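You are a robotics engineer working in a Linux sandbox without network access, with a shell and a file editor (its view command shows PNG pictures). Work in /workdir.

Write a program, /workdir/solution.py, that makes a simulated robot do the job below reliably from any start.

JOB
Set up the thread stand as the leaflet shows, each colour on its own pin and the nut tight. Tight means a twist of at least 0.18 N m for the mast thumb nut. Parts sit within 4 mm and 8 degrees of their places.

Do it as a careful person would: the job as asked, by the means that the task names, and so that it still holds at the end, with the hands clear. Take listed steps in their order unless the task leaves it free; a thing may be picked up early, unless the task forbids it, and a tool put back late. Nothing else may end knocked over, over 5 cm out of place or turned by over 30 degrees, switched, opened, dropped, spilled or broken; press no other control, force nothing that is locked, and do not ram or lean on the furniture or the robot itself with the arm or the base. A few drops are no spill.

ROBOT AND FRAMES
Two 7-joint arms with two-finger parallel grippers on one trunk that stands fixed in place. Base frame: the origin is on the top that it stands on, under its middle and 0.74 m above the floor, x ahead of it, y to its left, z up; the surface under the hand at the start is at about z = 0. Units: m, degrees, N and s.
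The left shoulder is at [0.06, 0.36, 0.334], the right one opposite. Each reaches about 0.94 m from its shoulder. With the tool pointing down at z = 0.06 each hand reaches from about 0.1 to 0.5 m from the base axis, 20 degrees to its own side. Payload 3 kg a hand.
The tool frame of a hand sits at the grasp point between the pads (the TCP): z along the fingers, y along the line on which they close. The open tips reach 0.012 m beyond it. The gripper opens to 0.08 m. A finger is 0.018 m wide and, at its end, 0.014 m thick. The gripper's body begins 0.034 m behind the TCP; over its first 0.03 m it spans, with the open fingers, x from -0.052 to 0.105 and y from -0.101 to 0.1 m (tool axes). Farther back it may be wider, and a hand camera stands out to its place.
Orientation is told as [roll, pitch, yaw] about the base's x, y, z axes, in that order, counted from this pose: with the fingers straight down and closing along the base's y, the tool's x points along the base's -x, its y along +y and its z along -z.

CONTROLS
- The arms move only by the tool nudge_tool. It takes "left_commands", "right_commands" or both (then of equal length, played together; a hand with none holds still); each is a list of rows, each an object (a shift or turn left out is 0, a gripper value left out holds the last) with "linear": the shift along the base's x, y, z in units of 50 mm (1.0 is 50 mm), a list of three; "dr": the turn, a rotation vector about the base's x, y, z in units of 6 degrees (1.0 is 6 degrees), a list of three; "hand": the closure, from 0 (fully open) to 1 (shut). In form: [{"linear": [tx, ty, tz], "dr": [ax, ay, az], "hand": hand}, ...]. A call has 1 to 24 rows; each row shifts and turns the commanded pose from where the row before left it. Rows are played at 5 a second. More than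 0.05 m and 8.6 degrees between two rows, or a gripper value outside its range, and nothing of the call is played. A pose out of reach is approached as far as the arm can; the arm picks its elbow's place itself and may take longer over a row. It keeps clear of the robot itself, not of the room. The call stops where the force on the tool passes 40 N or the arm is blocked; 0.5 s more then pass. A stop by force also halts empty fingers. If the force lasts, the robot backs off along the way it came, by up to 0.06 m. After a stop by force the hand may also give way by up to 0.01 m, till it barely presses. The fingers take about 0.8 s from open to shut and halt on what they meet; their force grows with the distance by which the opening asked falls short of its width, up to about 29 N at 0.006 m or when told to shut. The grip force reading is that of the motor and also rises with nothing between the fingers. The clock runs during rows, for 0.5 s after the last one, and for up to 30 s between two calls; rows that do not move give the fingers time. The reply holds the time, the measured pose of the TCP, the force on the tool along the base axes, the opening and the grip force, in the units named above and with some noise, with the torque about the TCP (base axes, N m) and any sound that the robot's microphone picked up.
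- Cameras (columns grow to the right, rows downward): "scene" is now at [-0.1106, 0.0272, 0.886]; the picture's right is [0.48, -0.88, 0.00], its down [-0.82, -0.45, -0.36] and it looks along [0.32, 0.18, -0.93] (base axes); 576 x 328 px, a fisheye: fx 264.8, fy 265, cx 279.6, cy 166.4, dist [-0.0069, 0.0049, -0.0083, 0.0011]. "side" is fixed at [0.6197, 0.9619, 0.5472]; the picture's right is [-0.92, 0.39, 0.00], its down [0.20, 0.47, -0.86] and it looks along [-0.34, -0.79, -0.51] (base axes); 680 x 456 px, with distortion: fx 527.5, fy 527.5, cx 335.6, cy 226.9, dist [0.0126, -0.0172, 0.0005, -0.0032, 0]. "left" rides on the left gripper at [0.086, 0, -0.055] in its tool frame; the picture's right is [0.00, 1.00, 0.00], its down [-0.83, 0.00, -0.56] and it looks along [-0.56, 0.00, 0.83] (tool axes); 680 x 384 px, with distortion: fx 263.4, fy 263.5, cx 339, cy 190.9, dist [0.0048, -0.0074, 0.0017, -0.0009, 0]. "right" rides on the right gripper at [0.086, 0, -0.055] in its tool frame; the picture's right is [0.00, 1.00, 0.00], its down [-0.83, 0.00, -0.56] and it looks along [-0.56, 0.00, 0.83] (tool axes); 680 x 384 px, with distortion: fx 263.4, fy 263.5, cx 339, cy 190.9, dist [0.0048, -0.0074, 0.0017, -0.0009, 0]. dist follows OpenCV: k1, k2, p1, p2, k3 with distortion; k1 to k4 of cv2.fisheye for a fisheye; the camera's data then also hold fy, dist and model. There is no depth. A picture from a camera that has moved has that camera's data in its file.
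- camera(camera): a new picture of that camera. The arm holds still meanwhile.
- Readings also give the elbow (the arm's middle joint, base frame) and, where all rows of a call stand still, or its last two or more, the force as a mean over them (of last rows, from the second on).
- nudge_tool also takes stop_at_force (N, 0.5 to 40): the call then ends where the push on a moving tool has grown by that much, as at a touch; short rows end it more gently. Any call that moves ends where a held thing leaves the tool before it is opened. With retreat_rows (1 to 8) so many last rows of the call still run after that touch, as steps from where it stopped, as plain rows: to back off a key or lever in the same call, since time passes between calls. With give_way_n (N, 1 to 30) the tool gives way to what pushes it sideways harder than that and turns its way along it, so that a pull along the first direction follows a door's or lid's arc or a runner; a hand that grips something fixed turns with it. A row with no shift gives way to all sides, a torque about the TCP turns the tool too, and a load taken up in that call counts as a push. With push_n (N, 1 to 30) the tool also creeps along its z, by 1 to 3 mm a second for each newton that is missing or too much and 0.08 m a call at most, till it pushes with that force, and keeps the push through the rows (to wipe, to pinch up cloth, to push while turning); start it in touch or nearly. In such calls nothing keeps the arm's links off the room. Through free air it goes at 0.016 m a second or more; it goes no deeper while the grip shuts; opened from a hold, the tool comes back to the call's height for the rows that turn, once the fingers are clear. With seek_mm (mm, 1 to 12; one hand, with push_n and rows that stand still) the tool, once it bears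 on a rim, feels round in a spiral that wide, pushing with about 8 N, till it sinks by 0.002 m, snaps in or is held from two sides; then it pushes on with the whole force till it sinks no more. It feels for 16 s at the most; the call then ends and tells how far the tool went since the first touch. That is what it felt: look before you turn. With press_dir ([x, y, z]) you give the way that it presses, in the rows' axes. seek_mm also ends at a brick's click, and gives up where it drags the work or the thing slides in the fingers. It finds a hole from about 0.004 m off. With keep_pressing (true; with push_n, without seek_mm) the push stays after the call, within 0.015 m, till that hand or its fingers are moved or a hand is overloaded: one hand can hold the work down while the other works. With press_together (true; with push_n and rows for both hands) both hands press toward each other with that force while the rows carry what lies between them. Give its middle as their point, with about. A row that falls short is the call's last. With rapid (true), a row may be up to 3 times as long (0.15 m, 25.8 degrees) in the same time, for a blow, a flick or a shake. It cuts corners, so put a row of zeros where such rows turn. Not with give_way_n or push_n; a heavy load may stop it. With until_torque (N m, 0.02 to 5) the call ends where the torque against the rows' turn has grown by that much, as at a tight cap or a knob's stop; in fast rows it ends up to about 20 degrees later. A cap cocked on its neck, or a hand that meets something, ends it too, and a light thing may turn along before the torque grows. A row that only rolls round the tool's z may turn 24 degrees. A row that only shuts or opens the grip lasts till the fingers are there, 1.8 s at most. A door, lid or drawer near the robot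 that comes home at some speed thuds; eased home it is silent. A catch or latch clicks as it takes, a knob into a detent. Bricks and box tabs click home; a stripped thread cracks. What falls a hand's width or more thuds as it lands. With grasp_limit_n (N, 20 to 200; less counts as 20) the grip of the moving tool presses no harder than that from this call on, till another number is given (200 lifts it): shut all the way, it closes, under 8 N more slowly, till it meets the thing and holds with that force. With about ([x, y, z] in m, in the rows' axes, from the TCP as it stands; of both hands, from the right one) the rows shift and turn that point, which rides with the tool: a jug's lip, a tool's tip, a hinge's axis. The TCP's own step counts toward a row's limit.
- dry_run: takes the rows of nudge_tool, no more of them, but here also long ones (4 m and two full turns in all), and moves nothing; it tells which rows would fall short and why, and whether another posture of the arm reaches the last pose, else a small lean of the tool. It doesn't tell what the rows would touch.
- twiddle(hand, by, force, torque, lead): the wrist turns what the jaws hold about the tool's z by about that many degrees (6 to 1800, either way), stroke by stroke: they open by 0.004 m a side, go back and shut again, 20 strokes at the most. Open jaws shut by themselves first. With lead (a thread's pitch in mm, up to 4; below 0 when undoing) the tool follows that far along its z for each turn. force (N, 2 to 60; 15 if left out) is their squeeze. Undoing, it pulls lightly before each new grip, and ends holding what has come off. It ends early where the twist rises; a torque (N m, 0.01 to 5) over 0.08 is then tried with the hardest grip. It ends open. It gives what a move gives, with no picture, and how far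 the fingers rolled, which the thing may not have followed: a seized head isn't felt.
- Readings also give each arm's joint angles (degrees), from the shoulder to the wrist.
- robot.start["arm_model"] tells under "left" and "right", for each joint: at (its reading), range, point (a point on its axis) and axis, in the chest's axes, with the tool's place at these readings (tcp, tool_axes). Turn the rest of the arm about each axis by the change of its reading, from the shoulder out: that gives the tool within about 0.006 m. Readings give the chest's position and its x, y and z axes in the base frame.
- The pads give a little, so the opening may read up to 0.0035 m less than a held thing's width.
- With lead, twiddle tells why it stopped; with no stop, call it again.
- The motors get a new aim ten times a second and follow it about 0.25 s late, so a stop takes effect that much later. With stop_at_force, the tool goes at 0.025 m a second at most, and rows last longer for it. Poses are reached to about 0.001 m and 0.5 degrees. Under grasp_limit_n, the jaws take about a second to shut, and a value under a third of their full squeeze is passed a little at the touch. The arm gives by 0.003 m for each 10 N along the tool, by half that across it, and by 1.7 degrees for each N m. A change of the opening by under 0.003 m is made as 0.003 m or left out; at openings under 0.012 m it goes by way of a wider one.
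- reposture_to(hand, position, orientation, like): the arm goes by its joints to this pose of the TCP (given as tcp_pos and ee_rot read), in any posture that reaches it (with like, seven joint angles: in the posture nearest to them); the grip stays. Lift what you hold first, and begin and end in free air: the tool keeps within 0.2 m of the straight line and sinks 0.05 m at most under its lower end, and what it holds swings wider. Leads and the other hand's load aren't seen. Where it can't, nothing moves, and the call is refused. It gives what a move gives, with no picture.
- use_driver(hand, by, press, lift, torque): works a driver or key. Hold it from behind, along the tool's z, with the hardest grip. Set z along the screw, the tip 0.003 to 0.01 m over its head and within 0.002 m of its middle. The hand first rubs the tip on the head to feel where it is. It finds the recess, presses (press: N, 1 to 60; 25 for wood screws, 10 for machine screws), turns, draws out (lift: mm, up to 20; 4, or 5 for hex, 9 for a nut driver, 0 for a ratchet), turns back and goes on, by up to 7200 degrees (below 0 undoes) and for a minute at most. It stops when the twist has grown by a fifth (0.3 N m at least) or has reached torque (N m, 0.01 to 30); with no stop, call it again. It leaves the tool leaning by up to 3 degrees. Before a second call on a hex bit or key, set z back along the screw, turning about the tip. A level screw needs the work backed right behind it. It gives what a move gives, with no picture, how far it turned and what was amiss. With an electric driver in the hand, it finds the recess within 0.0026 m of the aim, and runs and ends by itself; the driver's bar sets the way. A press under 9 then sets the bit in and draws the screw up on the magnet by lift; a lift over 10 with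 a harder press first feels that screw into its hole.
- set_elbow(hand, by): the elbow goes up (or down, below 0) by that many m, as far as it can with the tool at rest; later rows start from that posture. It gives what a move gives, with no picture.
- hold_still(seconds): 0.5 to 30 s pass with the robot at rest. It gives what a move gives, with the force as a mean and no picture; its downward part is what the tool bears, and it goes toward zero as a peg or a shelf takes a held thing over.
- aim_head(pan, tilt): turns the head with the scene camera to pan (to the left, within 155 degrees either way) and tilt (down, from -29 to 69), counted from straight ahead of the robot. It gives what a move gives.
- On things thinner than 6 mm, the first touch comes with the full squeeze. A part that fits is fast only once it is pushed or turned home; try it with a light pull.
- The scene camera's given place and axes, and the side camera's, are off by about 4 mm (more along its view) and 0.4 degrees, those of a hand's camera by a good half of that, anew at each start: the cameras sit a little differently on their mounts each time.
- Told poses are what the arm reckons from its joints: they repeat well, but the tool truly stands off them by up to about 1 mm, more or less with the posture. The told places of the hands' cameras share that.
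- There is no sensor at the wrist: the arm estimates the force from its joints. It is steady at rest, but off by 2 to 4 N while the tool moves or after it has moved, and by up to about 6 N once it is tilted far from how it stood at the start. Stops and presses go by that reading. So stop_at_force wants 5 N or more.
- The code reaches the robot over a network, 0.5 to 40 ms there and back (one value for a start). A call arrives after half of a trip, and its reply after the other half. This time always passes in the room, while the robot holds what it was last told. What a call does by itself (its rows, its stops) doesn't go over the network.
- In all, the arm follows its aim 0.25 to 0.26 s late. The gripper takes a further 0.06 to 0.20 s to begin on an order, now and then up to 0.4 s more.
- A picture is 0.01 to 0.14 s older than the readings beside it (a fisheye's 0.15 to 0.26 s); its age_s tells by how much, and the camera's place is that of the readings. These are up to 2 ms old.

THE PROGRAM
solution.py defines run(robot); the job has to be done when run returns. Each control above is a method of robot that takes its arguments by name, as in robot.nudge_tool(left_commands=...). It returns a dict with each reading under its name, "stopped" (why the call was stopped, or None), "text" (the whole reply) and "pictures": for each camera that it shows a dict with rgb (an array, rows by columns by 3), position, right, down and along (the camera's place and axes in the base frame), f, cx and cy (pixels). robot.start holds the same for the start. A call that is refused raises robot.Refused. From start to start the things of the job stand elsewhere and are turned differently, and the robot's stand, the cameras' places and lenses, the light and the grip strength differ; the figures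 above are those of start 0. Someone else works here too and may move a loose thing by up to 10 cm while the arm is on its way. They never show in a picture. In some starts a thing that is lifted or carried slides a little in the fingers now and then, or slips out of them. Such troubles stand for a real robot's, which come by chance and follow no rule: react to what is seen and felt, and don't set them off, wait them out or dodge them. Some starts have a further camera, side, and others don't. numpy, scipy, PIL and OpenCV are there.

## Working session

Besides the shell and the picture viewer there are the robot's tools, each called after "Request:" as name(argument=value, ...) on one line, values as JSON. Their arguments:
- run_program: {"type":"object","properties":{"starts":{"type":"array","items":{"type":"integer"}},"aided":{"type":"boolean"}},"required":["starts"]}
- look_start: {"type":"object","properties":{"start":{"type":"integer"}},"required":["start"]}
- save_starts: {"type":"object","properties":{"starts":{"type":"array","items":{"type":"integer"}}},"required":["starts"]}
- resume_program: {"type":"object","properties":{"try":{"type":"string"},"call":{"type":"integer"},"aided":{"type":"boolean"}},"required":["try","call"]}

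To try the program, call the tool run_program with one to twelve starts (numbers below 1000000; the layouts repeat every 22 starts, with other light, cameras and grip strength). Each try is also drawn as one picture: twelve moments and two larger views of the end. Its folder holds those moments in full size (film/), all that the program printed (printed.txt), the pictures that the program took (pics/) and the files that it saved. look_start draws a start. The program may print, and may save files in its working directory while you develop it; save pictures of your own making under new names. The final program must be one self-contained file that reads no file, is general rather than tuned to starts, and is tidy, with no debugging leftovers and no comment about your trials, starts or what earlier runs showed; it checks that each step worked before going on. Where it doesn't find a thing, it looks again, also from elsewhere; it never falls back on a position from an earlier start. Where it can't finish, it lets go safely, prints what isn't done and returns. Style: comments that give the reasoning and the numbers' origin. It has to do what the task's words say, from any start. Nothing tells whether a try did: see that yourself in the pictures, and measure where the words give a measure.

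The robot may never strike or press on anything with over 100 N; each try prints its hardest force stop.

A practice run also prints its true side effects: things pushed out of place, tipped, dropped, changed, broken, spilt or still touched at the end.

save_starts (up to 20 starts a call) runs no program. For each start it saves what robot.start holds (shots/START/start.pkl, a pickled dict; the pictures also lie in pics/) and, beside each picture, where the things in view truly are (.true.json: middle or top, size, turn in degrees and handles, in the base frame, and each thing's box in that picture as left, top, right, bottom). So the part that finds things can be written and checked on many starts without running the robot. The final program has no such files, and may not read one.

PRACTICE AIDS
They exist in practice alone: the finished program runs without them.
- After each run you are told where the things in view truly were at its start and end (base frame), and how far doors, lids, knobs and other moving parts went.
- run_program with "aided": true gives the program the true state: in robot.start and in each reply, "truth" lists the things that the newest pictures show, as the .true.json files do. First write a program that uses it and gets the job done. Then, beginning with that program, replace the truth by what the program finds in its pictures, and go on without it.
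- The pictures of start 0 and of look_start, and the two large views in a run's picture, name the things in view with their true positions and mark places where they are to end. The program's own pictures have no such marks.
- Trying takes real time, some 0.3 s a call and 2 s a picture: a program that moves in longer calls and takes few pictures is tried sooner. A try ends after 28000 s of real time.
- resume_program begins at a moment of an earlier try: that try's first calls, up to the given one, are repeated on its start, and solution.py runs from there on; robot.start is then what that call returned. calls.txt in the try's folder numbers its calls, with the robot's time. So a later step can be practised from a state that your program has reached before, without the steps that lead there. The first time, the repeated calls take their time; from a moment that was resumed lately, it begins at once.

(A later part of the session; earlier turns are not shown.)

```bash
cd /workdir/dev; cat src/6_room.py src/8_rig.py
```

```text
# ----------------------------------------------------------------- workplace

FAR = 3.0
TABLE_TOP = box([-FAR, -FAR, -1], [FAR, FAR, 0])
# Until the mast has been found, all of this space counts as taken: up to the mast's top on the
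# table, the leaflet and the wall behind it, the shelf overhead, and the racking on the right.
UNSEEN = np.array([box([0.2, -FAR, 0], [FAR, FAR, 0.23]), box([0, -FAR, 0], [FAR, FAR, 0.13]),
                   box([0.6, -FAR, 0], [FAR, FAR, 0.26]), box([0.7, -FAR, 0], [FAR, FAR, FAR]),
                   box([0.275, -FAR, 0.71], [FAR, FAR, FAR]), box([0.275, 0.44, 0.645], [FAR, FAR, FAR]),
                   box([-FAR, -FAR, 0], [0.37, -0.66, FAR])])
# The workplace's furniture, measured from the foot of the mast's rest, which is built into it.
BOARD = (-0.275, 0.033, -0.078, 0.17)
FURNITURE = np.array([
    box([-0.121, -0.30, 0], [0.18, -0.099, 0.082]),  # the bin of cloths, with its round corner
    box([-0.141, -0.30, 0], [0, -0.119, 0.082]),
    frustum(0.021, 0, 0.021, 0.082, (-0.121, -0.119)),
    box([-0.284, -0.305, 0], [-0.14, -0.147, 0.029]),  # the dish with the pressing cloth
    placed(box([-0.003, 0.08, -0.1], [0.3, 0.53, 0.325]), pose([0.06, 0, 0], about_y(30 * DEG))),  # the leaflet
    box([0.25, -FAR, 0], [FAR, FAR, FAR]),  # the wall
    box([-0.16, -FAR, 0.71], [FAR, FAR, FAR]),  # the shelf, and the brackets at its ends
    box([-0.16, 0.90, 0.645], [FAR, 0.95, FAR]), box([-0.16, -0.65, 0.645], [FAR, -0.60, FAR])])
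LIGHT = slice(0, 4)  # of these, the bin and the dish stand loose
# The cloths heap over the rims of bin and dish. They are soft, but they blind a camera.
CLOTHS = np.array([box([-0.13, -0.29, 0], [0.17, -0.11, 0.16]), box([-0.275, -0.29, 0], [-0.15, -0.122, 0.05])])

# Anything loose may have been moved since it was last seen, so the hands cross above all of it.
LOOSE_TOP = BOARD_TOP + CONE.height
LOOSE = box([-FAR, -FAR, -1], [FAR, FAR, LOOSE_TOP])
SNUG, ROOMY = 2.5 * MM, 20 * MM  # the least room for the hand: going straight up or down, and across
# About how near the controller lets the balls come: to their own arm's trunk, to the other arm's
# trunk, to the rest of that arm, and to the robot's body.
MARGINS = (32 * MM, 10 * MM, 35 * MM, 28 * MM)
WRIST_BERTH = 0.25  # and it keeps a wrist's centre this far from the other shoulder's


def room_left(points, solids, radii=0.0, most=0.05):
    """For each set of points (n, m, 3), its distance from the solids, up to the most that matters."""
    result = np.full(len(points), most)
    for index, cloud in enumerate(points):
        middle = (cloud.min(axis=0) + cloud.max(axis=0)) / 2
        size = np.sqrt(((cloud - middle) ** 2).sum(axis=1).max()) + np.max(radii) + most
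        near = solids[plane_distances(middle[None], solids)[0].max(axis=1) < size]
        if len(near):
            planes = near.swapaxes(0, 1).reshape(-1, 4).astype(np.float32)
            gaps = (planes[:, :3] @ cloud.T.astype(np.float32) + planes[:, 3:]).reshape(SIDES + 2, len(near), -1)
            result[index] = min(most, (gaps.max(axis=0).min(axis=0) - radii).min())
    return result


def ball_gaps(balls, radii, others, other_radii):
    apart = np.linalg.norm(balls[:, :, None] - others[:, None], axis=-1)
    return (apart - radii[:, None] - other_radii).min(axis=(1, 2))


class World:
    """What stands where, and what room that leaves the arms."""

    def __init__(self, start):
        chest = pose(start['chest position'], np.array(start['chest axes']).T)
        self.arms = {hand: Arm(start['arm_model'][hand], chest) for hand in HANDS}
        self.parts, self.rest, self.screens, self.lost = [], None, [], {}
        self.fixtures, self.floors, self.cloths = NO_SOLIDS, TABLE_TOP[None], NO_SOLIDS
        self.margins, self.brush = np.array(MARGINS), 0.0
        # The robot's still parts: the post of its head, which leans back, and the arms' feet.
        post = pose([-0.03, 0, 0.05], about_y(-9 * DEG))
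        self.body = [frustum(0.05, 0, 0.05, 0.09, (-0.03, 0)), placed(frustum(0.025, 0, 0.025, 0.95), post),
                     box([-0.16, -0.07, 0.03], [-0.03, 0.07, 0.09]), box([-0.25, -0.08, 0.82], [-0.06, 0.08, 1])]
        for arm in self.arms.values():
            foot = pose([*arm.shoulder[:2], 0])
            self.body += [placed(frustum(0.078, 0, 0.06, 0.14), foot),
                          placed(box([-0.155, -0.095, 0], [-0.02, 0.095, 0.07]), foot)]
        self.body = np.array(self.body)

    def furnish(self, mast):
        foot = pose([*mast.pose[:2, 3], 0])
        self.rest = Part(RACK, shifted(foot, UP * BOARD_TOP))
        self.screens = [self.rest, Part(BIN, shifted(foot, [0.02, -0.2, 0]))]
        racking = box([-FAR, -FAR, 0], [foot[0, 3] - 0.12, min(-0.66, foot[1, 3] - 0.30), FAR])
        self.fixtures = np.r_[placed(FURNITURE, foot), self.rest.solids(), [racking]]
        board = box([BOARD[0], BOARD[2], -1], [BOARD[1], BOARD[3], BOARD_TOP])
        self.floors, self.cloths = np.array([TABLE_TOP, placed(board, foot)]), placed(CLOTHS, foot)

    def forget(self, part):
        self.parts.remove(part)
        self.lost[part.shape] = part

    def obstacles(self, without=None):
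        solids = np.r_[self.fixtures if self.rest else UNSEEN, solids_of([part for part in self.parts if part is not without])]
        solids[LIGHT, :, 3] += self.brush * (abs(solids[LIGHT, :, 2]) < 0.5)
        return solids

    def levels(self, point, reach=0.015):
        """The heights on which a loose part may rest, within reach of a point."""
        spots = np.r_[Shape.corners(reach, reach, 4 * MM, point[:2]), [[*point[:2], 4 * MM]]]
        plate = solids_of([part for part in self.parts if part.shape is BASE])
        on_plate, on_board, levels = inside(spots, plate), inside(spots, self.floors[1:]), set()
        if on_plate.any():
            tops = [part.pose[2, 3] + part.shape.height for part in self.parts
                    if part.shape is not MAST and part.pose[2, 3] > 0.012 and inside(part.pose[None, :3, 3] * [1, 1, 0], plate)]
            levels |= {PLATE_TOP * MM} | {np.mean([top for top in tops if abs(top - other) < 5 * MM]) - SAG for other in tops}
        if on_board.any():
            levels.add(BOARD_TOP)
        if not (on_plate | on_board).all():  # the left board isn't mapped; it begins beyond the base
            levels |= {0} if self.rest and point[1] < self.rest.pose[1, 3] + 0.36 else {0, BOARD_TOP, SLAT_TOP}
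        return np.array(sorted(levels)) + SAG

    def self_room(self, hand, postures, idle):
        """The room to spare to each part of the robot; idle is the other arm's posture."""
        balls, others = self.arms[hand].balls(postures), self.arms[other_hand(hand)].balls(idle[None])
        off_shoulder = np.linalg.norm(balls[:, WRIST_CENTRE] - self.arms[other_hand(hand)].shoulder, axis=1) - WRIST_BERTH
        return np.array([ball_gaps(balls[:, WRIST], RADII[WRIST], balls[:, TRUNK], RADII[TRUNK]),
                         np.minimum(ball_gaps(balls[:, MOVING], RADII[MOVING], others[:, TRUNK], RADII[TRUNK]), off_shoulder),
                         ball_gaps(balls[:, MOVING], RADII[MOVING], others[:, TRUNK.stop:], RADII[TRUNK.stop:]),
                         room_left(balls[:, LINKS.start:], self.body, RADII[LINKS.start:], 0.08)]) - self.margins[:, None]

    def shun(self, hand, postures, idle):
        """The controller has kept the arm from these postures: widen the margin that is tightest there."""
        rooms = self.self_room(hand, postures, idle).min(axis=1)
        if rooms.min() < 0.03:
            self.margins[rooms.argmin()] += max(0, rooms.min()) + 3 * MM


def other_hand(hand):
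    return HANDS[hand == 'left']


# --------------------------------------------------------------------- paths

STEP = 0.03  # a row's length in free air, for 0.15 m/s
# The most that each joint turns in one move by the joints: over so little, the robot goes straight.
STRIDE = np.radians([30, 30, 30, 30, 45, 45, 90])


def leg(start, end, step=STEP):
    swing = np.linalg.norm(turn_of(end[:3, :3] @ start[:3, :3].T))
    count = int(np.ceil(max(distance(start, end) / step, swing / (7.5 * DEG), 1)))
    return np.array([between(start, end, share) for share in np.arange(1, count + 1) / count])


def strides(start, end, share=1.0):
    count = int(np.ceil(abs((end - start) / STRIDE).max() / share + 1e-6))
    return np.linspace(start, end, count + 1)[1:]


def at_height(frame, z):
    return shifted(frame, UP * (z - frame[2, 3]))


# A pose that the tool might take. It comes down to it along slant, whose z is 1.
Option = namedtuple('Option', 'cost tool slant')


def station(option, cloud, level):
    """The pose on the way to an option at which the cloud is clear of the level and of all that might be loose."""
    rise = max(level, LOOSE_TOP) + ROOMY + 2 * MM - carry(option.tool, cloud)[:, 2].min()
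    return shifted(option.tool, option.slant * max(0, rise))


class Planner:
    """Plans for one hand while the other arm stands still."""

    def __init__(self, world, hand, idle, without=None):
        self.world, self.hand, self.idle = world, hand, idle
        self.arm, self.solids = world.arms[hand], world.obstacles(without)

    def room(self, postures):
        """The room to spare round the links."""
        outer = room_left(self.arm.balls(postures)[:, LINKS], np.r_[self.solids, self.world.floors], RADII[LINKS])
        return np.minimum(outer - 5 * MM, self.world.self_room(self.hand, postures, self.idle).min(axis=0))

    def stances(self, options, cloud, level):
        """The ways to hold one of the options, coming down to it from its station.

        Each is (cost, the option's index, the posture at the station); the cheapest come first.
        """
        if not options:
            return []
        tools = np.array([option.tool for option in options])
        tops = np.array([station(option, cloud, level) for option in options])
        postures, which = self.arm.postures_for(tools)
        cost, room = np.array([option.cost for option in options])[which] + self.arm.strain(postures), np.ones(len(which))
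        for share in (0, 0.25, 0.5, 0.75, 1):
            keep = np.argsort(np.where(room > 0, cost, np.inf))[:min(40 if share else 200, (room > 0).sum())]
            if len(keep) == 0:
                return []
            which, cost = which[keep], cost[keep]
            postures, reached = self.arm.solve(postures[keep], (tools + share * (tops - tools))[which], rounds=3)
            room = np.where(reached, np.minimum(room[keep], self.room(postures)), -1)
        cost += 2 * ramp(room, 0.02, 0)
        return [(cost[k], which[k], postures[k]) for k in np.argsort(cost) if room[k] > 0]

    def follow(self, posture, poses, least=0.0):
        """The posture after the tool has gone through the poses, or None if the arm can't follow."""
        for goal in poses:
            after, reached = self.arm.solve(posture[None], goal, rounds=3)
            if not reached[0] or abs(after - posture).max() > 25 * DEG or self.room(after)[0] < least:
                return None
            posture = after[0]
        return posture

    def way_out(self, posture, tool, cloud):
        """The posture and pose straight above these where the hand has room to cross, or the most it can get."""
        least = min(0.0, self.room(posture[None])[0] - 2 * MM)
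        snug = min(SNUG, room_left(carry(tool[None], cloud), self.solids)[0] - MM)
        best = self.crossing_room(posture[None], cloud)[0], posture, tool
        while best[0] < 0 and tool[2, 3] < 0.45:
            tool = shifted(tool, UP * 0.015)
            posture = self.follow(posture, [tool], least)
            if posture is None or room_left(carry(tool[None], cloud), self.solids)[0] < snug:
                break
            room = self.crossing_room(posture[None], cloud)[0]
            if room > best[0] + MM:
                best = room, posture, tool
        return best[1:]

    def crossing_room(self, postures, cloud):
        """The room to spare, with the hand ROOMY from everything and its fingers below the level."""
        tools = self.arm.tools(postures)
        hand = room_left(carry(tools, cloud[::3]), np.r_[self.solids, LOOSE[None]]) - ROOMY
        return np.where(tools[:, 2, 2] < -0.2, np.minimum(self.room(postures), hand), -1)

    def route(self, start, goal, cloud):
        """Postures a stride apart that lead to the goal, or None. The straight way is tried first,
        and then ways over postures that are scattered about it, ever more widely."""
        ends = np.array([start, goal])
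        lacking = np.minimum(self.crossing_room(ends, cloud) - 2 * MM, 0)

        def free(postures):  # an end that lacks room may be left, as long as the room grows
            excuse = (lacking * ramp(cdist(postures / STRIDE, ends / STRIDE), 1.5, 0)).min(axis=1)
            return self.crossing_room(postures, cloud) >= excuse

        chance = np.random.default_rng()
        for spread in (0, 0.5, 1.0, 1.5):
            nodes = start + chance.random((250 if spread else 0, 1)) * (goal - start)
            nodes = np.clip(nodes + spread * STRIDE * chance.normal(size=nodes.shape), *self.arm.limits + [[0.1], [-0.1]])
            nodes = np.r_[ends, nodes[free(nodes)]] if spread else ends
            lengths, checked = cdist(nodes / STRIDE, nodes / STRIDE) ** 1.5 + 1, set()
            for _ in range(60):
                before = dijkstra(lengths, indices=1, return_predecessors=True)[1]
                if before[0] < 0:
                    break
                hops = [(0, before[0])]
                while hops[-1][1] != 1:
                    hops.append((hops[-1][1], before[hops[-1][1]]))
                for a, b in set(hops) - checked:
                    checked.add((a, b))
                    if not free(strides(nodes[a], nodes[b], 0.1)).all():
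                        lengths[a, b] = lengths[b, a] = 0
                if all(lengths[hop] for hop in hops):
                    return np.concatenate([strides(nodes[a], nodes[b]) for a, b in hops])
        return None


# --------------------------------------------------------------------- moves

TOUCH = 7  # N; the force reading is off by up to 4 N in motion
LENS, GAZE = np.array([0.086, 0, -0.055]), unit(np.array([-0.56, 0, 0.83]))  # of a hand camera


class Mishap(Exception):
    """A step didn't go as planned; it may be tried again."""


def viewpoint(target, away, yaw=0, pitch=0):
    """The tool pose whose camera looks at the target; at a pitch of 34 degrees it looks straight down."""
    axes = about_z(yaw * DEG) @ about_y(pitch * DEG) @ TOOL_DOWN
    return pose(np.array(target) - axes @ (LENS + away * GAZE), axes)


def rows_along(poses):
    shifts = np.diff(poses[:, :3, 3], axis=0) / 0.05
    turns = turn_of(poses[1:, :3, :3] @ poses[:-1, :3, :3].swapaxes(1, 2)) / (6 * DEG)
    return [{'linear': shift, 'dr': swing} for shift, swing in zip(shifts.tolist(), turns.tolist())]


class Rig:
    """The robot. One hand works at a time, while the other is parked."""

    def __init__(self, robot):
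        self.robot, self.readings = robot, robot.start
        self.world = World(robot.start)
        self.cameras = {hand: Camera() for hand in HANDS}
        self.hand, self.parked = None, {}
        self.load = None  # the part in the hand
        self.grasp, self.hold = None, None  # the tool's pose in its frame: when it was taken, and now

    @property
    def tool(self):
        axes = Rotation.from_euler('xyz', self.readings[f'{self.hand}_ee_rot'], degrees=True).as_matrix()
        return pose(self.readings[f'{self.hand}_tcp_pos'], axes @ TOOL_DOWN)

    @property
    def gap(self):
        return self.readings[f'{self.hand}_finger_gap']

    @property
    def cloud(self):
        """The points of the hand and its load, in the tool's frame."""
        points = hand_points(self.gap)
        return np.r_[points, carry(inverse(self.hold), self.load.shape.bulk)] if self.load else points

    def posture(self, hand):
        return np.radians(self.readings[f'{hand}_joint angles']) * self.world.arms[hand].signs

    def planner(self):
        return Planner(self.world, self.hand, self.posture(other_hand(self.hand)), self.load)

    def shun(self, postures):
        self.world.shun(self.hand, postures, self.posture(other_hand(self.hand)))

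    def call(self, control, **arguments):
        """Use a control of the robot; returns why it was stopped, or None."""
        try:
            self.readings = getattr(self.robot, control)(**arguments)
        except self.robot.Refused as refusal:
            if 'like' in arguments:
                self.shun(strides(self.posture(self.hand), np.radians(arguments['like']) * self.world.arms[self.hand].signs, 0.2))
            raise Mishap(f'{control} was refused: {refusal}') from refusal
        if self.load:
            self.load.pose = self.tool @ inverse(self.hold)
        return self.readings['stopped']

    def nudge(self, rows, **options):
        return self.act('nudge_tool', **{f'{self.hand}_commands': rows}, **options)

    def act(self, control, **arguments):
        """The same, and see that the load is still there."""
        stopped = self.call(control, **arguments)
        if self.load and stopped:
            self.call('hold_still', seconds=1.2)  # jaws that have lost their load need this long to shut
        if self.load and self.gap < 4 * MM:
            part, self.load = self.load, None
            self.world.forget(part)
            raise Mishap(f'the {part.shape.name} has slipped out of the fingers')
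        return stopped

    def move(self, poses, **options):
        """Go through the poses and let the arm settle. The rows are counted from the measured
        pose, which takes out what friction has left of the last move."""
        for first in range(0, len(poses), 20):
            path = np.r_[[self.tool], leg(self.tool, poses[first], 0.045), poses[first + 1:first + 20]]
            stopped = self.nudge(rows_along(path)[:22] + [{}] * 2, **options)
            if stopped:
                return stopped
            if distance(self.tool, path[-1]) > 8 * MM:
                self.shun(self.posture(self.hand)[None])
                raise Mishap(f'the {self.hand} arm fell short')
        return None

    def go_straight(self, goal):
        stopped = distance(self.tool, goal) > 3 * MM and self.move(leg(self.tool, goal))
        if stopped:
            raise Mishap(f'the {self.hand} arm was stopped: {stopped}')

    def feel_to(self, goal, step=0.03, force=TOUCH):
        """Go straight and slowly, up to a touch; shorter steps touch more gently. True if it got there."""
        return not self.move(leg(self.tool, goal, step), stop_at_force=force)

    def set_gap(self, gap):
        if abs(gap - self.gap) > 2 * MM:
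            self.nudge([{'hand': float(np.clip(1 - gap / 0.08, 0, 1))}, {}, {}])

    def release(self, gap):
        self.load = None
        self.set_gap(gap)

    def cross(self, postures):
        arm = self.world.arms[self.hand]
        for posture, tool in zip(postures, arm.tools(postures)):
            angles = Rotation.from_matrix(tool[:3, :3] @ TOOL_DOWN).as_euler('xyz', degrees=True)
            stopped = self.act('reposture_to', hand=self.hand, position=tool[:3, 3].tolist(),
                               orientation=angles.tolist(), like=np.degrees(posture * arm.signs).tolist())
            if stopped:
                raise Mishap(f'the {self.hand} arm was stopped: {stopped}')

    def within_reach(self, goal):
        rows = rows_along(np.r_[[self.tool], leg(self.tool, goal)])
        return 'fall short' not in self.robot.dry_run(**{f'{self.hand}_commands': rows})['text']

    def approach(self, options, level=0.0, extra_cost=None):
        """Go to the station of the best of these options, and return its pose."""
        for _ in range(3):  # where the controller has kept the arm from a way, another is planned
            margins = self.world.margins.copy()
            try:
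                return self.try_approach(options, level, extra_cost)
            except Mishap:
                if (margins == self.world.margins).all():
                    raise
        raise Mishap(f'the {self.hand} arm is kept from going there')

    def try_approach(self, options, level, extra_cost):
        planner, cloud = self.planner(), self.cloud
        extra_cost = extra_cost or (lambda posture: 0.1 * abs(posture - self.posture(self.hand)).sum())
        stances = sorted(planner.stances(options, cloud, level), key=lambda way: way[0] + extra_cost(way[2]))
        for _, index, posture in stances[:6]:
            goal, top = options[index].tool, station(options[index], cloud, level)
            here, high = planner.way_out(self.posture(self.hand), self.tool, cloud)
            route = planner.route(here, planner.way_out(posture, top, cloud)[0], cloud)
            if route is not None:
                self.go_straight(high)
                self.cross(route)
                self.go_straight(top)
                if distance(top, goal) < MM or self.within_reach(goal):
                    return goal
        raise Mishap(f'the {self.hand} arm finds no way there')

    def go_to_any(self, tools):
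        """Go to the first of these poses in free air that can be reached."""
        solids = np.r_[self.world.obstacles(self.load), LOOSE[None]]
        free = np.flatnonzero(room_left(carry(np.array(tools), self.cloud), solids) > ROOMY)
        self.approach([Option(0.4 * rank, tools[index], UP) for rank, index in enumerate(free)])

    def park(self):
        side = 1 if self.hand == 'left' else -1
        self.go_to_any([pose([x, side * y, z], TOOL_DOWN) for z in (0.3, 0.34) for x in (0.38, 0.44) for y in (0.5, 0.45)])
        self.parked[self.hand] = self.posture(self.hand)

    def use(self, hand):
        if hand != self.hand:
            self.hand = other_hand(hand)
            self.park()
            self.hand = hand

    def look(self):
        picture = self.robot.camera(camera=self.hand)['pictures'][self.hand]
        return View(picture, self.cameras[self.hand], self.tool, self.gap)
```

```bash
cd /workdir/dev; cat src/7_grips.py src/4_search.py
```

```text
# ----------------------------------------------------------- grips and seats

# Where the fingers take a part: (height of the TCP on its axis, width there, cost), in mm.
# Deep grips come first, since they leave room for a part to slide.
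GRIPS = {PAD: [(14, 58, 0)], HOLDER: [(37, 36, 0), (46, 34, 1.5), (52, 33, 3)],
         CONE: [(92, 49, 0), (117, 29, 1), (70, 54, 1.5)], MAST: [(191, 10, 0), (150, 14, 1)],
         ARM: [(8, 20, 0), (12, 20, 1)], SPACER: [(14.5, 24, 0)], NUT: [(15.5, 25, 0)]}
LYING_GRIPS = {HOLDER: [(28, 38, 0)], MAST: [(160, 14, 0), (135, 14, 1)], SPACER: [(9, 24, 0)], NUT: [(11.5, 25, 0)]}
SPINS = {MAST: 4, ARM: 2}  # a square part is taken across its flats; a round one from any side
LEANS = (0, 10, -10, 20, -20, 32, -32, 45, -45, 60, -60, 75, -75, 90, -90, 110, -110, 135, -135)
TIPS = {shape: (0, 10, -10, 20, -20) for shape in (HOLDER, SPACER, NUT)}  # these topple only beyond 38 degrees


class Seat:
    """Where a part belongs, in the frame of what carries it (mm).

    entry is the height over the seat at which the part meets its pin or hole,
    lead how far it has to go on to be surely threaded, and drop how far it may
    slide by itself if the hand can't follow. play is the miss that still enters.
    """

    def __init__(self, name, shape, carrier, place, entry, lead, drop, play, degrees=0):
        self.name, self.shape, self.carrier, self.part = name, shape, carrier, None
        self.local = pose(np.array(place) * MM, about_z(degrees * DEG))
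        self.entry, self.lead, self.drop, self.play = np.array([entry, lead, drop, play]) * MM


def leaflet():
    """The seats in the leaflet's steps. Seen from the FRONT label, the cones are black and white
    in front and green and khaki behind; the lower arm serves black and khaki."""
    pins = {'black': (-1, 1), 'white': (-1, -1), 'green': (1, 1), 'khaki': (1, -1)}
    pins = {colour: np.array(side) * PIN_PITCH for colour, side in pins.items()}
    on_pad = PLATE_TOP + 10
    return [
        [Seat(f'pad for {colour}', PAD, BASE, [*pin, PLATE_TOP], PIN_TOP - PLATE_TOP, 7, 48, 2.5)
         for colour, pin in pins.items()],
        [Seat(f'holder for {colour}', HOLDER, BASE, [*pin, on_pad], PIN_TOP - on_pad, 7, 12, 1.8)
         for colour, pin in pins.items()],
        [Seat('mast', MAST, BASE, [0, 0, PLATE_TOP], 46 - PLATE_TOP, 8, 0, 2.5, degrees=45)],
        [Seat(colour, CONE, BASE, [*pin, on_pad], PIN_TOP - on_pad, 40, 0, 5) for colour, pin in pins.items()],
        [Seat('lower guide arm', ARM, MAST, [0, 0, 176], 44, 24, 12, 2.5, degrees=90)],
        [Seat('spacer', SPACER, MAST, [0, 0, 182], 38, 24, 6, 2.5)],
        [Seat('upper guide arm', ARM, MAST, [0, 0, 200], 20, 18, 0, 2.5)],
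        [Seat('nut', NUT, MAST, [0, 0, 206], 14, 5, 0, 1.4)]]


def spins(count):
    return [pose(axes=about_z(2 * np.pi * index / count)) for index in range(count)]


def grips(part):
    """For each grip: its cost, the tool's pose in the part's frame, the part's width there,
    and the tool poses that take the part so."""
    upright = tilt(part.pose) < 40 * DEG
    table = GRIPS[part.shape] if upright else LYING_GRIPS.get(part.shape, GRIPS[part.shape])
    holds = [(cost + abs(abs(lean) - (0 if upright else 45)) / 15,
              pose(UP * height * MM, about_y(lean * DEG) @ TOOL_DOWN), width * MM)
             for height, width, cost in table for lean in LEANS if abs(lean) <= 60 or not upright]
    return [(cost, hold, width, [part.pose @ spin @ hold for spin in spins(SPINS.get(part.shape, 36))])
            for cost, hold, width in sorted(holds, key=lambda grip: grip[0])]


def any_grips(part):
    """The same for a small part that is only to be moved: by its sides or by its ends, however it
    lies. The fingertips have to reach below its middle."""
    holds, along = [], np.arctan2(*part.pose[1::-1, 0 if part.shape is ARM else 2])
    for lean in LEANS[:9]:
        for yaw in (quarter + askew for quarter in range(0, 360, 90) for askew in (0, 12, -12)):
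            for back in np.array([0, 5, 9]) * MM:
                axes = about_z(along + yaw * DEG) @ about_y(lean * DEG) @ TOOL_DOWN
                tool = pose(part.middle - back * axes[:, 2], axes)
                hold = inverse(part.pose) @ tool
                width = np.ptp(part.shape.bulk @ hold[:3, 1])
                if width < 0.062:
                    holds.append((abs(lean) / 15 + back / (5 * MM) + bool(yaw % 90), hold, width, [tool]))
    return sorted(holds, key=lambda grip: grip[0])


def centred(shape, hold):
    """The hold after the jaws have shut: they draw the part to their middle."""
    if abs(hold[2, 1]) > 0.5:  # held by its ends
        return shifted(hold, UP * (shape.height / 2 - hold[2, 3]))
    return shifted(hold, -hold[:3, 1] * (hold[:2, 1] @ hold[:2, 3]))


def standing_poses(spot):
    return [pose(spot) @ spin for spin in spins(12)]


def lying_poses(part, spot):
    """The part at the spot as it lies now, facing any way."""
    lying = shifted(part.pose, -np.r_[part.middle[:2], lowest(part)])
    return [frame @ lying for frame in standing_poses(spot)]


def opening(width):
    return min(0.08, width + 0.011)


def usable(tool):
    """The fingers point downward, and close about level."""
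    return tool[2, 2] < -np.cos(65 * DEG) and abs(tool[2, 1]) < np.sin(22 * DEG)


def hand_options(world, tools, gap, solids, rise_by=0.0, floor=0.0, most_lift=6 * MM, aslant=False):
    """Those tool poses that leave the hand room, down to them from straight above or, if that is
    allowed, along the fingers. A pose is raised as far as the table asks, and by up to rise_by
    for other things."""
    cloud, options = hand_points(gap), []
    for tool in filter(usable, tools):
        points = carry(tool, cloud)
        lift = max(0, 2 * MM - min(room_left(points[None], world.floors)[0], points[:, 2].min() - floor))
        if lift > most_lift + rise_by:
            continue
        cost, rise = np.inf, 0
        for extra in np.arange(lift, max(lift, rise_by) + MM / 2, 2 * MM):
            if extra / (30 * MM) > cost:
                break
            room = room_left((points + UP * extra)[None], solids)[0]
            if room > SNUG:
                cost, rise = min((cost, rise), (3 * ramp(room, 7 * MM, SNUG) + extra / (30 * MM), extra))
        cost += 2.5 * inside(points[::8], world.cloths).any()
        slants = [(0, UP), (1, tool[:3, 2] / tool[2, 2])][:1 + (aslant and tool[2, 2] > -np.cos(8 * DEG))]
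        for more, slant in slants if cost < np.inf else ():
            room = room_left(points + UP * rise + np.array([0.015, 0.04, 0.08])[:, None, None] * slant, solids).min()
            if room > SNUG:
                options.append(Option(cost + more + 2 * ramp(room, 12 * MM, SNUG) + lift / (3 * MM),
                                      shifted(tool, UP * rise), slant))
    return options


def pick_options(world, part, tools, width):
    on_slats = part.shape is ARM and lowest(part) > SLAT_TOP - 3 * MM
    lying_mast = part.shape is MAST and tilt(part.pose) > 40 * DEG  # the fingertips' corners will do for it
    return hand_options(world, tools, opening(width), world.obstacles(), floor=max(0, lowest(part) - 7 * MM * on_slats),
                        most_lift=(12 if lying_mast else 6) * MM, aslant=part.shape is not MAST or lying_mast)


def place_options(world, part, goals, hold, width, drop, tips=(0,)):
    """Tool poses that put the part, held so, at one of the goal poses; or tipped by one of some
    angles, from which it falls square by itself."""
    options, solids = [], world.obstacles(part)
    for tip in tips:
        tipped = pose(axes=turn(hold[:3, 1] * tip * DEG))
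        tipped = shifted(tipped, -UP * carry(tipped, part.shape.bulk)[:, 2].min() * (tip != 0))
        found = hand_options(world, [goal @ tipped @ hold for goal in goals], opening(width), solids, rise_by=drop)
        options += [option._replace(cost=option.cost + abs(tip) / 8) for option in found]
    return options


# -------------------------------------------------------------------- search

TILE = 0.09  # the table is searched in squares; a part looks much the same within one
TABLE = (0.02, 0.62, -0.72, 0.78)  # x and y ranges in which the arms can get at a part
BOARD_TOP, SLAT_TOP = 8 * MM, 15 * MM  # most parts are laid out on two boards, the guide arms on slats
SAG = MM  # the arms reckon everything about this much too high
# How far a fit may shift and turn a part.
RESTING = [0.02, 0.02, 0.005, 8 * DEG, 8 * DEG, 10 * DEG]
STANDING = [0.02, 0.02, 0.5 * MM, 0.1 * DEG, 0.1 * DEG, 10 * DEG]
LEVEL = [0.02, 0.02, MM, 0.3 * DEG, 0.3 * DEG, 10 * DEG]
SQUARE = [0.02, 0.02, 0.5 * MM, 0.1 * DEG, 0.1 * DEG, 0.1 * DEG]
FOUND, SURE = 0.42, 0.65  # a part's support is 0.5 to 0.95; clutter reaches 0.3, rarely 0.6
# The tilts, in degrees, of a part that has fallen over (tipped by its taper), and of one that leans on something.
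FALLEN = {HOLDER: (97, 180), CONE: (95, 180), MAST: (90,), SPACER: (90,), NUT: (90, 180)}
LEANING = {PAD: (15, 30, 45, 60, 80), HOLDER: (25, 55, 75, 115), CONE: (20, 60, 80, 110), SPACER: (30, 60),
           MAST: (20, 50, 65, 80, 100, 115), ARM: (8, 18, 30, 45, 60), NUT: (30, 60, 120, 150)}


def resting_poses(shape, tilts):
    """The part at these tilts and facing every way, on z = 0 and with its colour over the origin."""
    step = {BASE: 4, ARM: 3, MAST: 3, CONE: 10}.get(shape, 15)  # degrees, for a miss of 3 mm at its ends
    ways = []
    for angle in tilts:
        span = 360 if angle % 180 or shape is BASE else 180 if shape is ARM else 1
        ways += [about_z(yaw * DEG) @ about_y(angle * DEG) for yaw in range(0, span, step)]
    middle = shape.spots.mean(axis=0) if shape is BASE else UP * shape.height / 2
    return [pose([*-(axes @ middle)[:2], -(shape.bulk @ axes[2]).min()], axes) for axes in ways]


def candidates(shape, ways, view, area, world):
    """The best places of each tile by the coarse search in one view, as (score, pose)."""
    found, eye = [], view.pose[:3, 3]
    layers = view.search_layers()
    for x in np.arange(area[0] + TILE / 2, area[1] + TILE / 2, TILE):
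        for y in np.arange(area[2] + TILE / 2, area[3] + TILE / 2, TILE):
            low = {BASE: 0, ARM: 12 * MM}.get(shape, 5 * MM)  # near enough to the table, the boards and the plate
            for level in [low] + [level for level in world.levels([x, y], TILE / 2) if level > 0.02]:
                corners = np.r_[Shape.corners(TILE / 2, TILE / 2, level, (x, y)), [[x, y, level]]]
                pixels = view.pixels(carry(inverse(view.pose), corners))
                if (not view.inside(pixels).any() or np.hypot(x - eye[0], y - eye[1]) > 1.4 * (eye[2] - level)
                        or inside(corners, world.fixtures).all()):
                    continue
                if shape.colour in ('red', 'blue'):  # rare colours: most tiles can be passed over
                    near, far = np.clip([pixels.min(axis=0) - 30, pixels.max(axis=0) + 30], 0, 9999).astype(int)
                    if layers[BINS + COLOURS.index(shape.colour), near[1]:far[1], near[0]:far[0]].max(initial=0) < 0.5:
                        continue
                best = []
                for way in ways:
                    part = Part(shape, shifted(way, [x, y, level]))
                    shifts, scores = slide(view, part, TILE / 2, 3 * MM)
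                    for _ in range(2):
                        peak = scores.argmax()
                        best.append((scores[peak], part.pose, shifts[peak]))
                        scores[abs(shifts - shifts[peak]).max(axis=1) < 0.022] = 0
                best.sort(key=lambda entry: -entry[0])
                found += [(score, shifted(frame, shift)) for score, frame, shift in best[:4]]
    return sorted(found, key=lambda entry: -entry[0])


def overlap(part, solids):
    """Whether a good share of the part would lie inside these solids."""
    core = 0.7 * part.shape.bulk + 0.3 * UP * part.shape.height / 2
    return part.shape is not BASE and inside(carry(part.pose, core), solids).mean() > 0.15


def lowest(part):
    return carry(part.pose, part.shape.bulk)[:, 2].min()


def levelled(frame):
    axis = frame[:3, 2] * np.sign(frame[2, 2])
    return pose(frame[:3, 3], turn(np.cross(axis, UP) / np.sinc(angle_between(axis, UP) / np.pi)) @ frame[:3, :3])


def best_fit(part, views, others, trials, reaches=(4, 3, 2, 2), slack=1.0, enough=2.0):
    """Fit from each (start pose, spread, bonus) and keep the best; returns its support."""
    best = None
    for start, spread, bonus in trials:
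        part.pose = start
        fit(part, views, others, spread, reaches)
        score, shown = support(part, views, others, slack)
        if best is None or score + bonus > best[0]:
            best = score + bonus, part.pose, score, shown
        if score > enough:
            break
    _, part.pose, part.score, shown = best
    return part.score, shown


def on_level(part, level, eye):
    """The part's pose, moved along the line of sight till it rests on that level."""
    sight = part.middle - eye
    return shifted(part.pose, sight / sight[2] * (level - lowest(part)))


def settle(part, views, others, world):
    """Fit a part that rests somewhere. A picture tells little about its distance, and a flat part's
    rims are easily mixed up into a false tilt; so it is preferred as standing level on a floor."""
    trials, eye = [(part.pose, RESTING, 0)], views[0].pose[:3, 3]
    levels = [level for level in world.levels(part.middle) if abs(level - lowest(part)) < 0.012]
    if part.shape is BASE:
        trials = [(part.pose, LEVEL, 0)]
    elif part.shape is MAST and part.pose[0, 0] + part.pose[2, 2] > 1.95:  # its rest holds it square to the table
        trials = [(pose([part.pose[0, 3] + ahead, part.pose[1, 3], BOARD_TOP + SAG]), SQUARE, 0) for ahead in (0, 3 * MM, -3 * MM)]
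    elif abs(part.pose[2, 2]) > np.cos(25 * DEG):
        favour = max(0.08, 2.4 * MM / part.shape.radius)  # the smaller it is, the less its tilt shows
        ends = [levelled(part.pose)]
        if part.shape is NUT:  # from straight above, it looks much the same on its head
            ends.append(ends[0] @ pose(UP * NUT.height, about_y(np.pi)))
        trials += [(on_level(Part(part.shape, end), level, eye), STANDING,
                    favour + 0.08 * min(0, end[2, 2]) - abs(level - lowest(part)) / 0.2) for end in ends for level in levels]
    else:
        trials += [(on_level(part, level, eye), RESTING, 0) for level in levels if abs(level - lowest(part)) > 3 * MM]
    return best_fit(part, views, others, trials, (6, 4, 3, 2), slack=1.5 if part.shape is BASE else 1)


def search(shape, count, views, others, world, area=TABLE, tilts=(0,)):
    """Up to count parts of a shape that are not among the others, best first."""
    ways, found, tried = resting_poses(shape, tilts), [], {view.camera: [] for view in views}
    taken = np.r_[world.fixtures, solids_of(others)]
    for view in views:
        budget = 2 * count + 2 + 2 * len(tilts)
        own = [view] + [other for other in views if other.camera is view.camera and other is not view]  # the arms differ by 2 mm
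        for score, frame in candidates(shape, ways, view, area, world):
            part = Part(shape, frame)
            if budget == 0 or score < 0.08:
                break
            if (overlap(part, np.r_[taken, solids_of([known for known in found if known.score > SURE])])
                    or any(distance(frame, old) < 5 * MM and abs(frame - old).max() < 0.05 for old in tried[view.camera])):
                continue
            budget -= 1
            tried[view.camera].append(frame)
            fit(part, [view], others, LEVEL, reaches=(6, 4, 3) if shape is BASE else (3,))
            score, shown = settle(part, own, others, world)
            rests = any(-7 * MM < lowest(part) - level < 0.02 for level in world.levels(part.middle, 0.05))
            if (score > FOUND and shown > min(1.15, 0.5 * len(own)) and rests and not overlap(part, taken)
                    and angle_between(part.pose[:3, 2], frame[:3, 2]) < 25 * DEG):
                found.append(part)
        found = distinct(found)
        if sum(part.score > SURE for part in found) >= count:
            break
    return found[:count]


def distinct(parts):
    """The parts, best first, without those that stand where a better one does."""
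    kept = []
    for part in sorted(parts, key=lambda part: -part.score):
        if not any(np.linalg.norm(part.middle - known.middle) < 0.018 or overlap(part, known.solids()) for known in kept):
            kept.append(part)
    return kept
```

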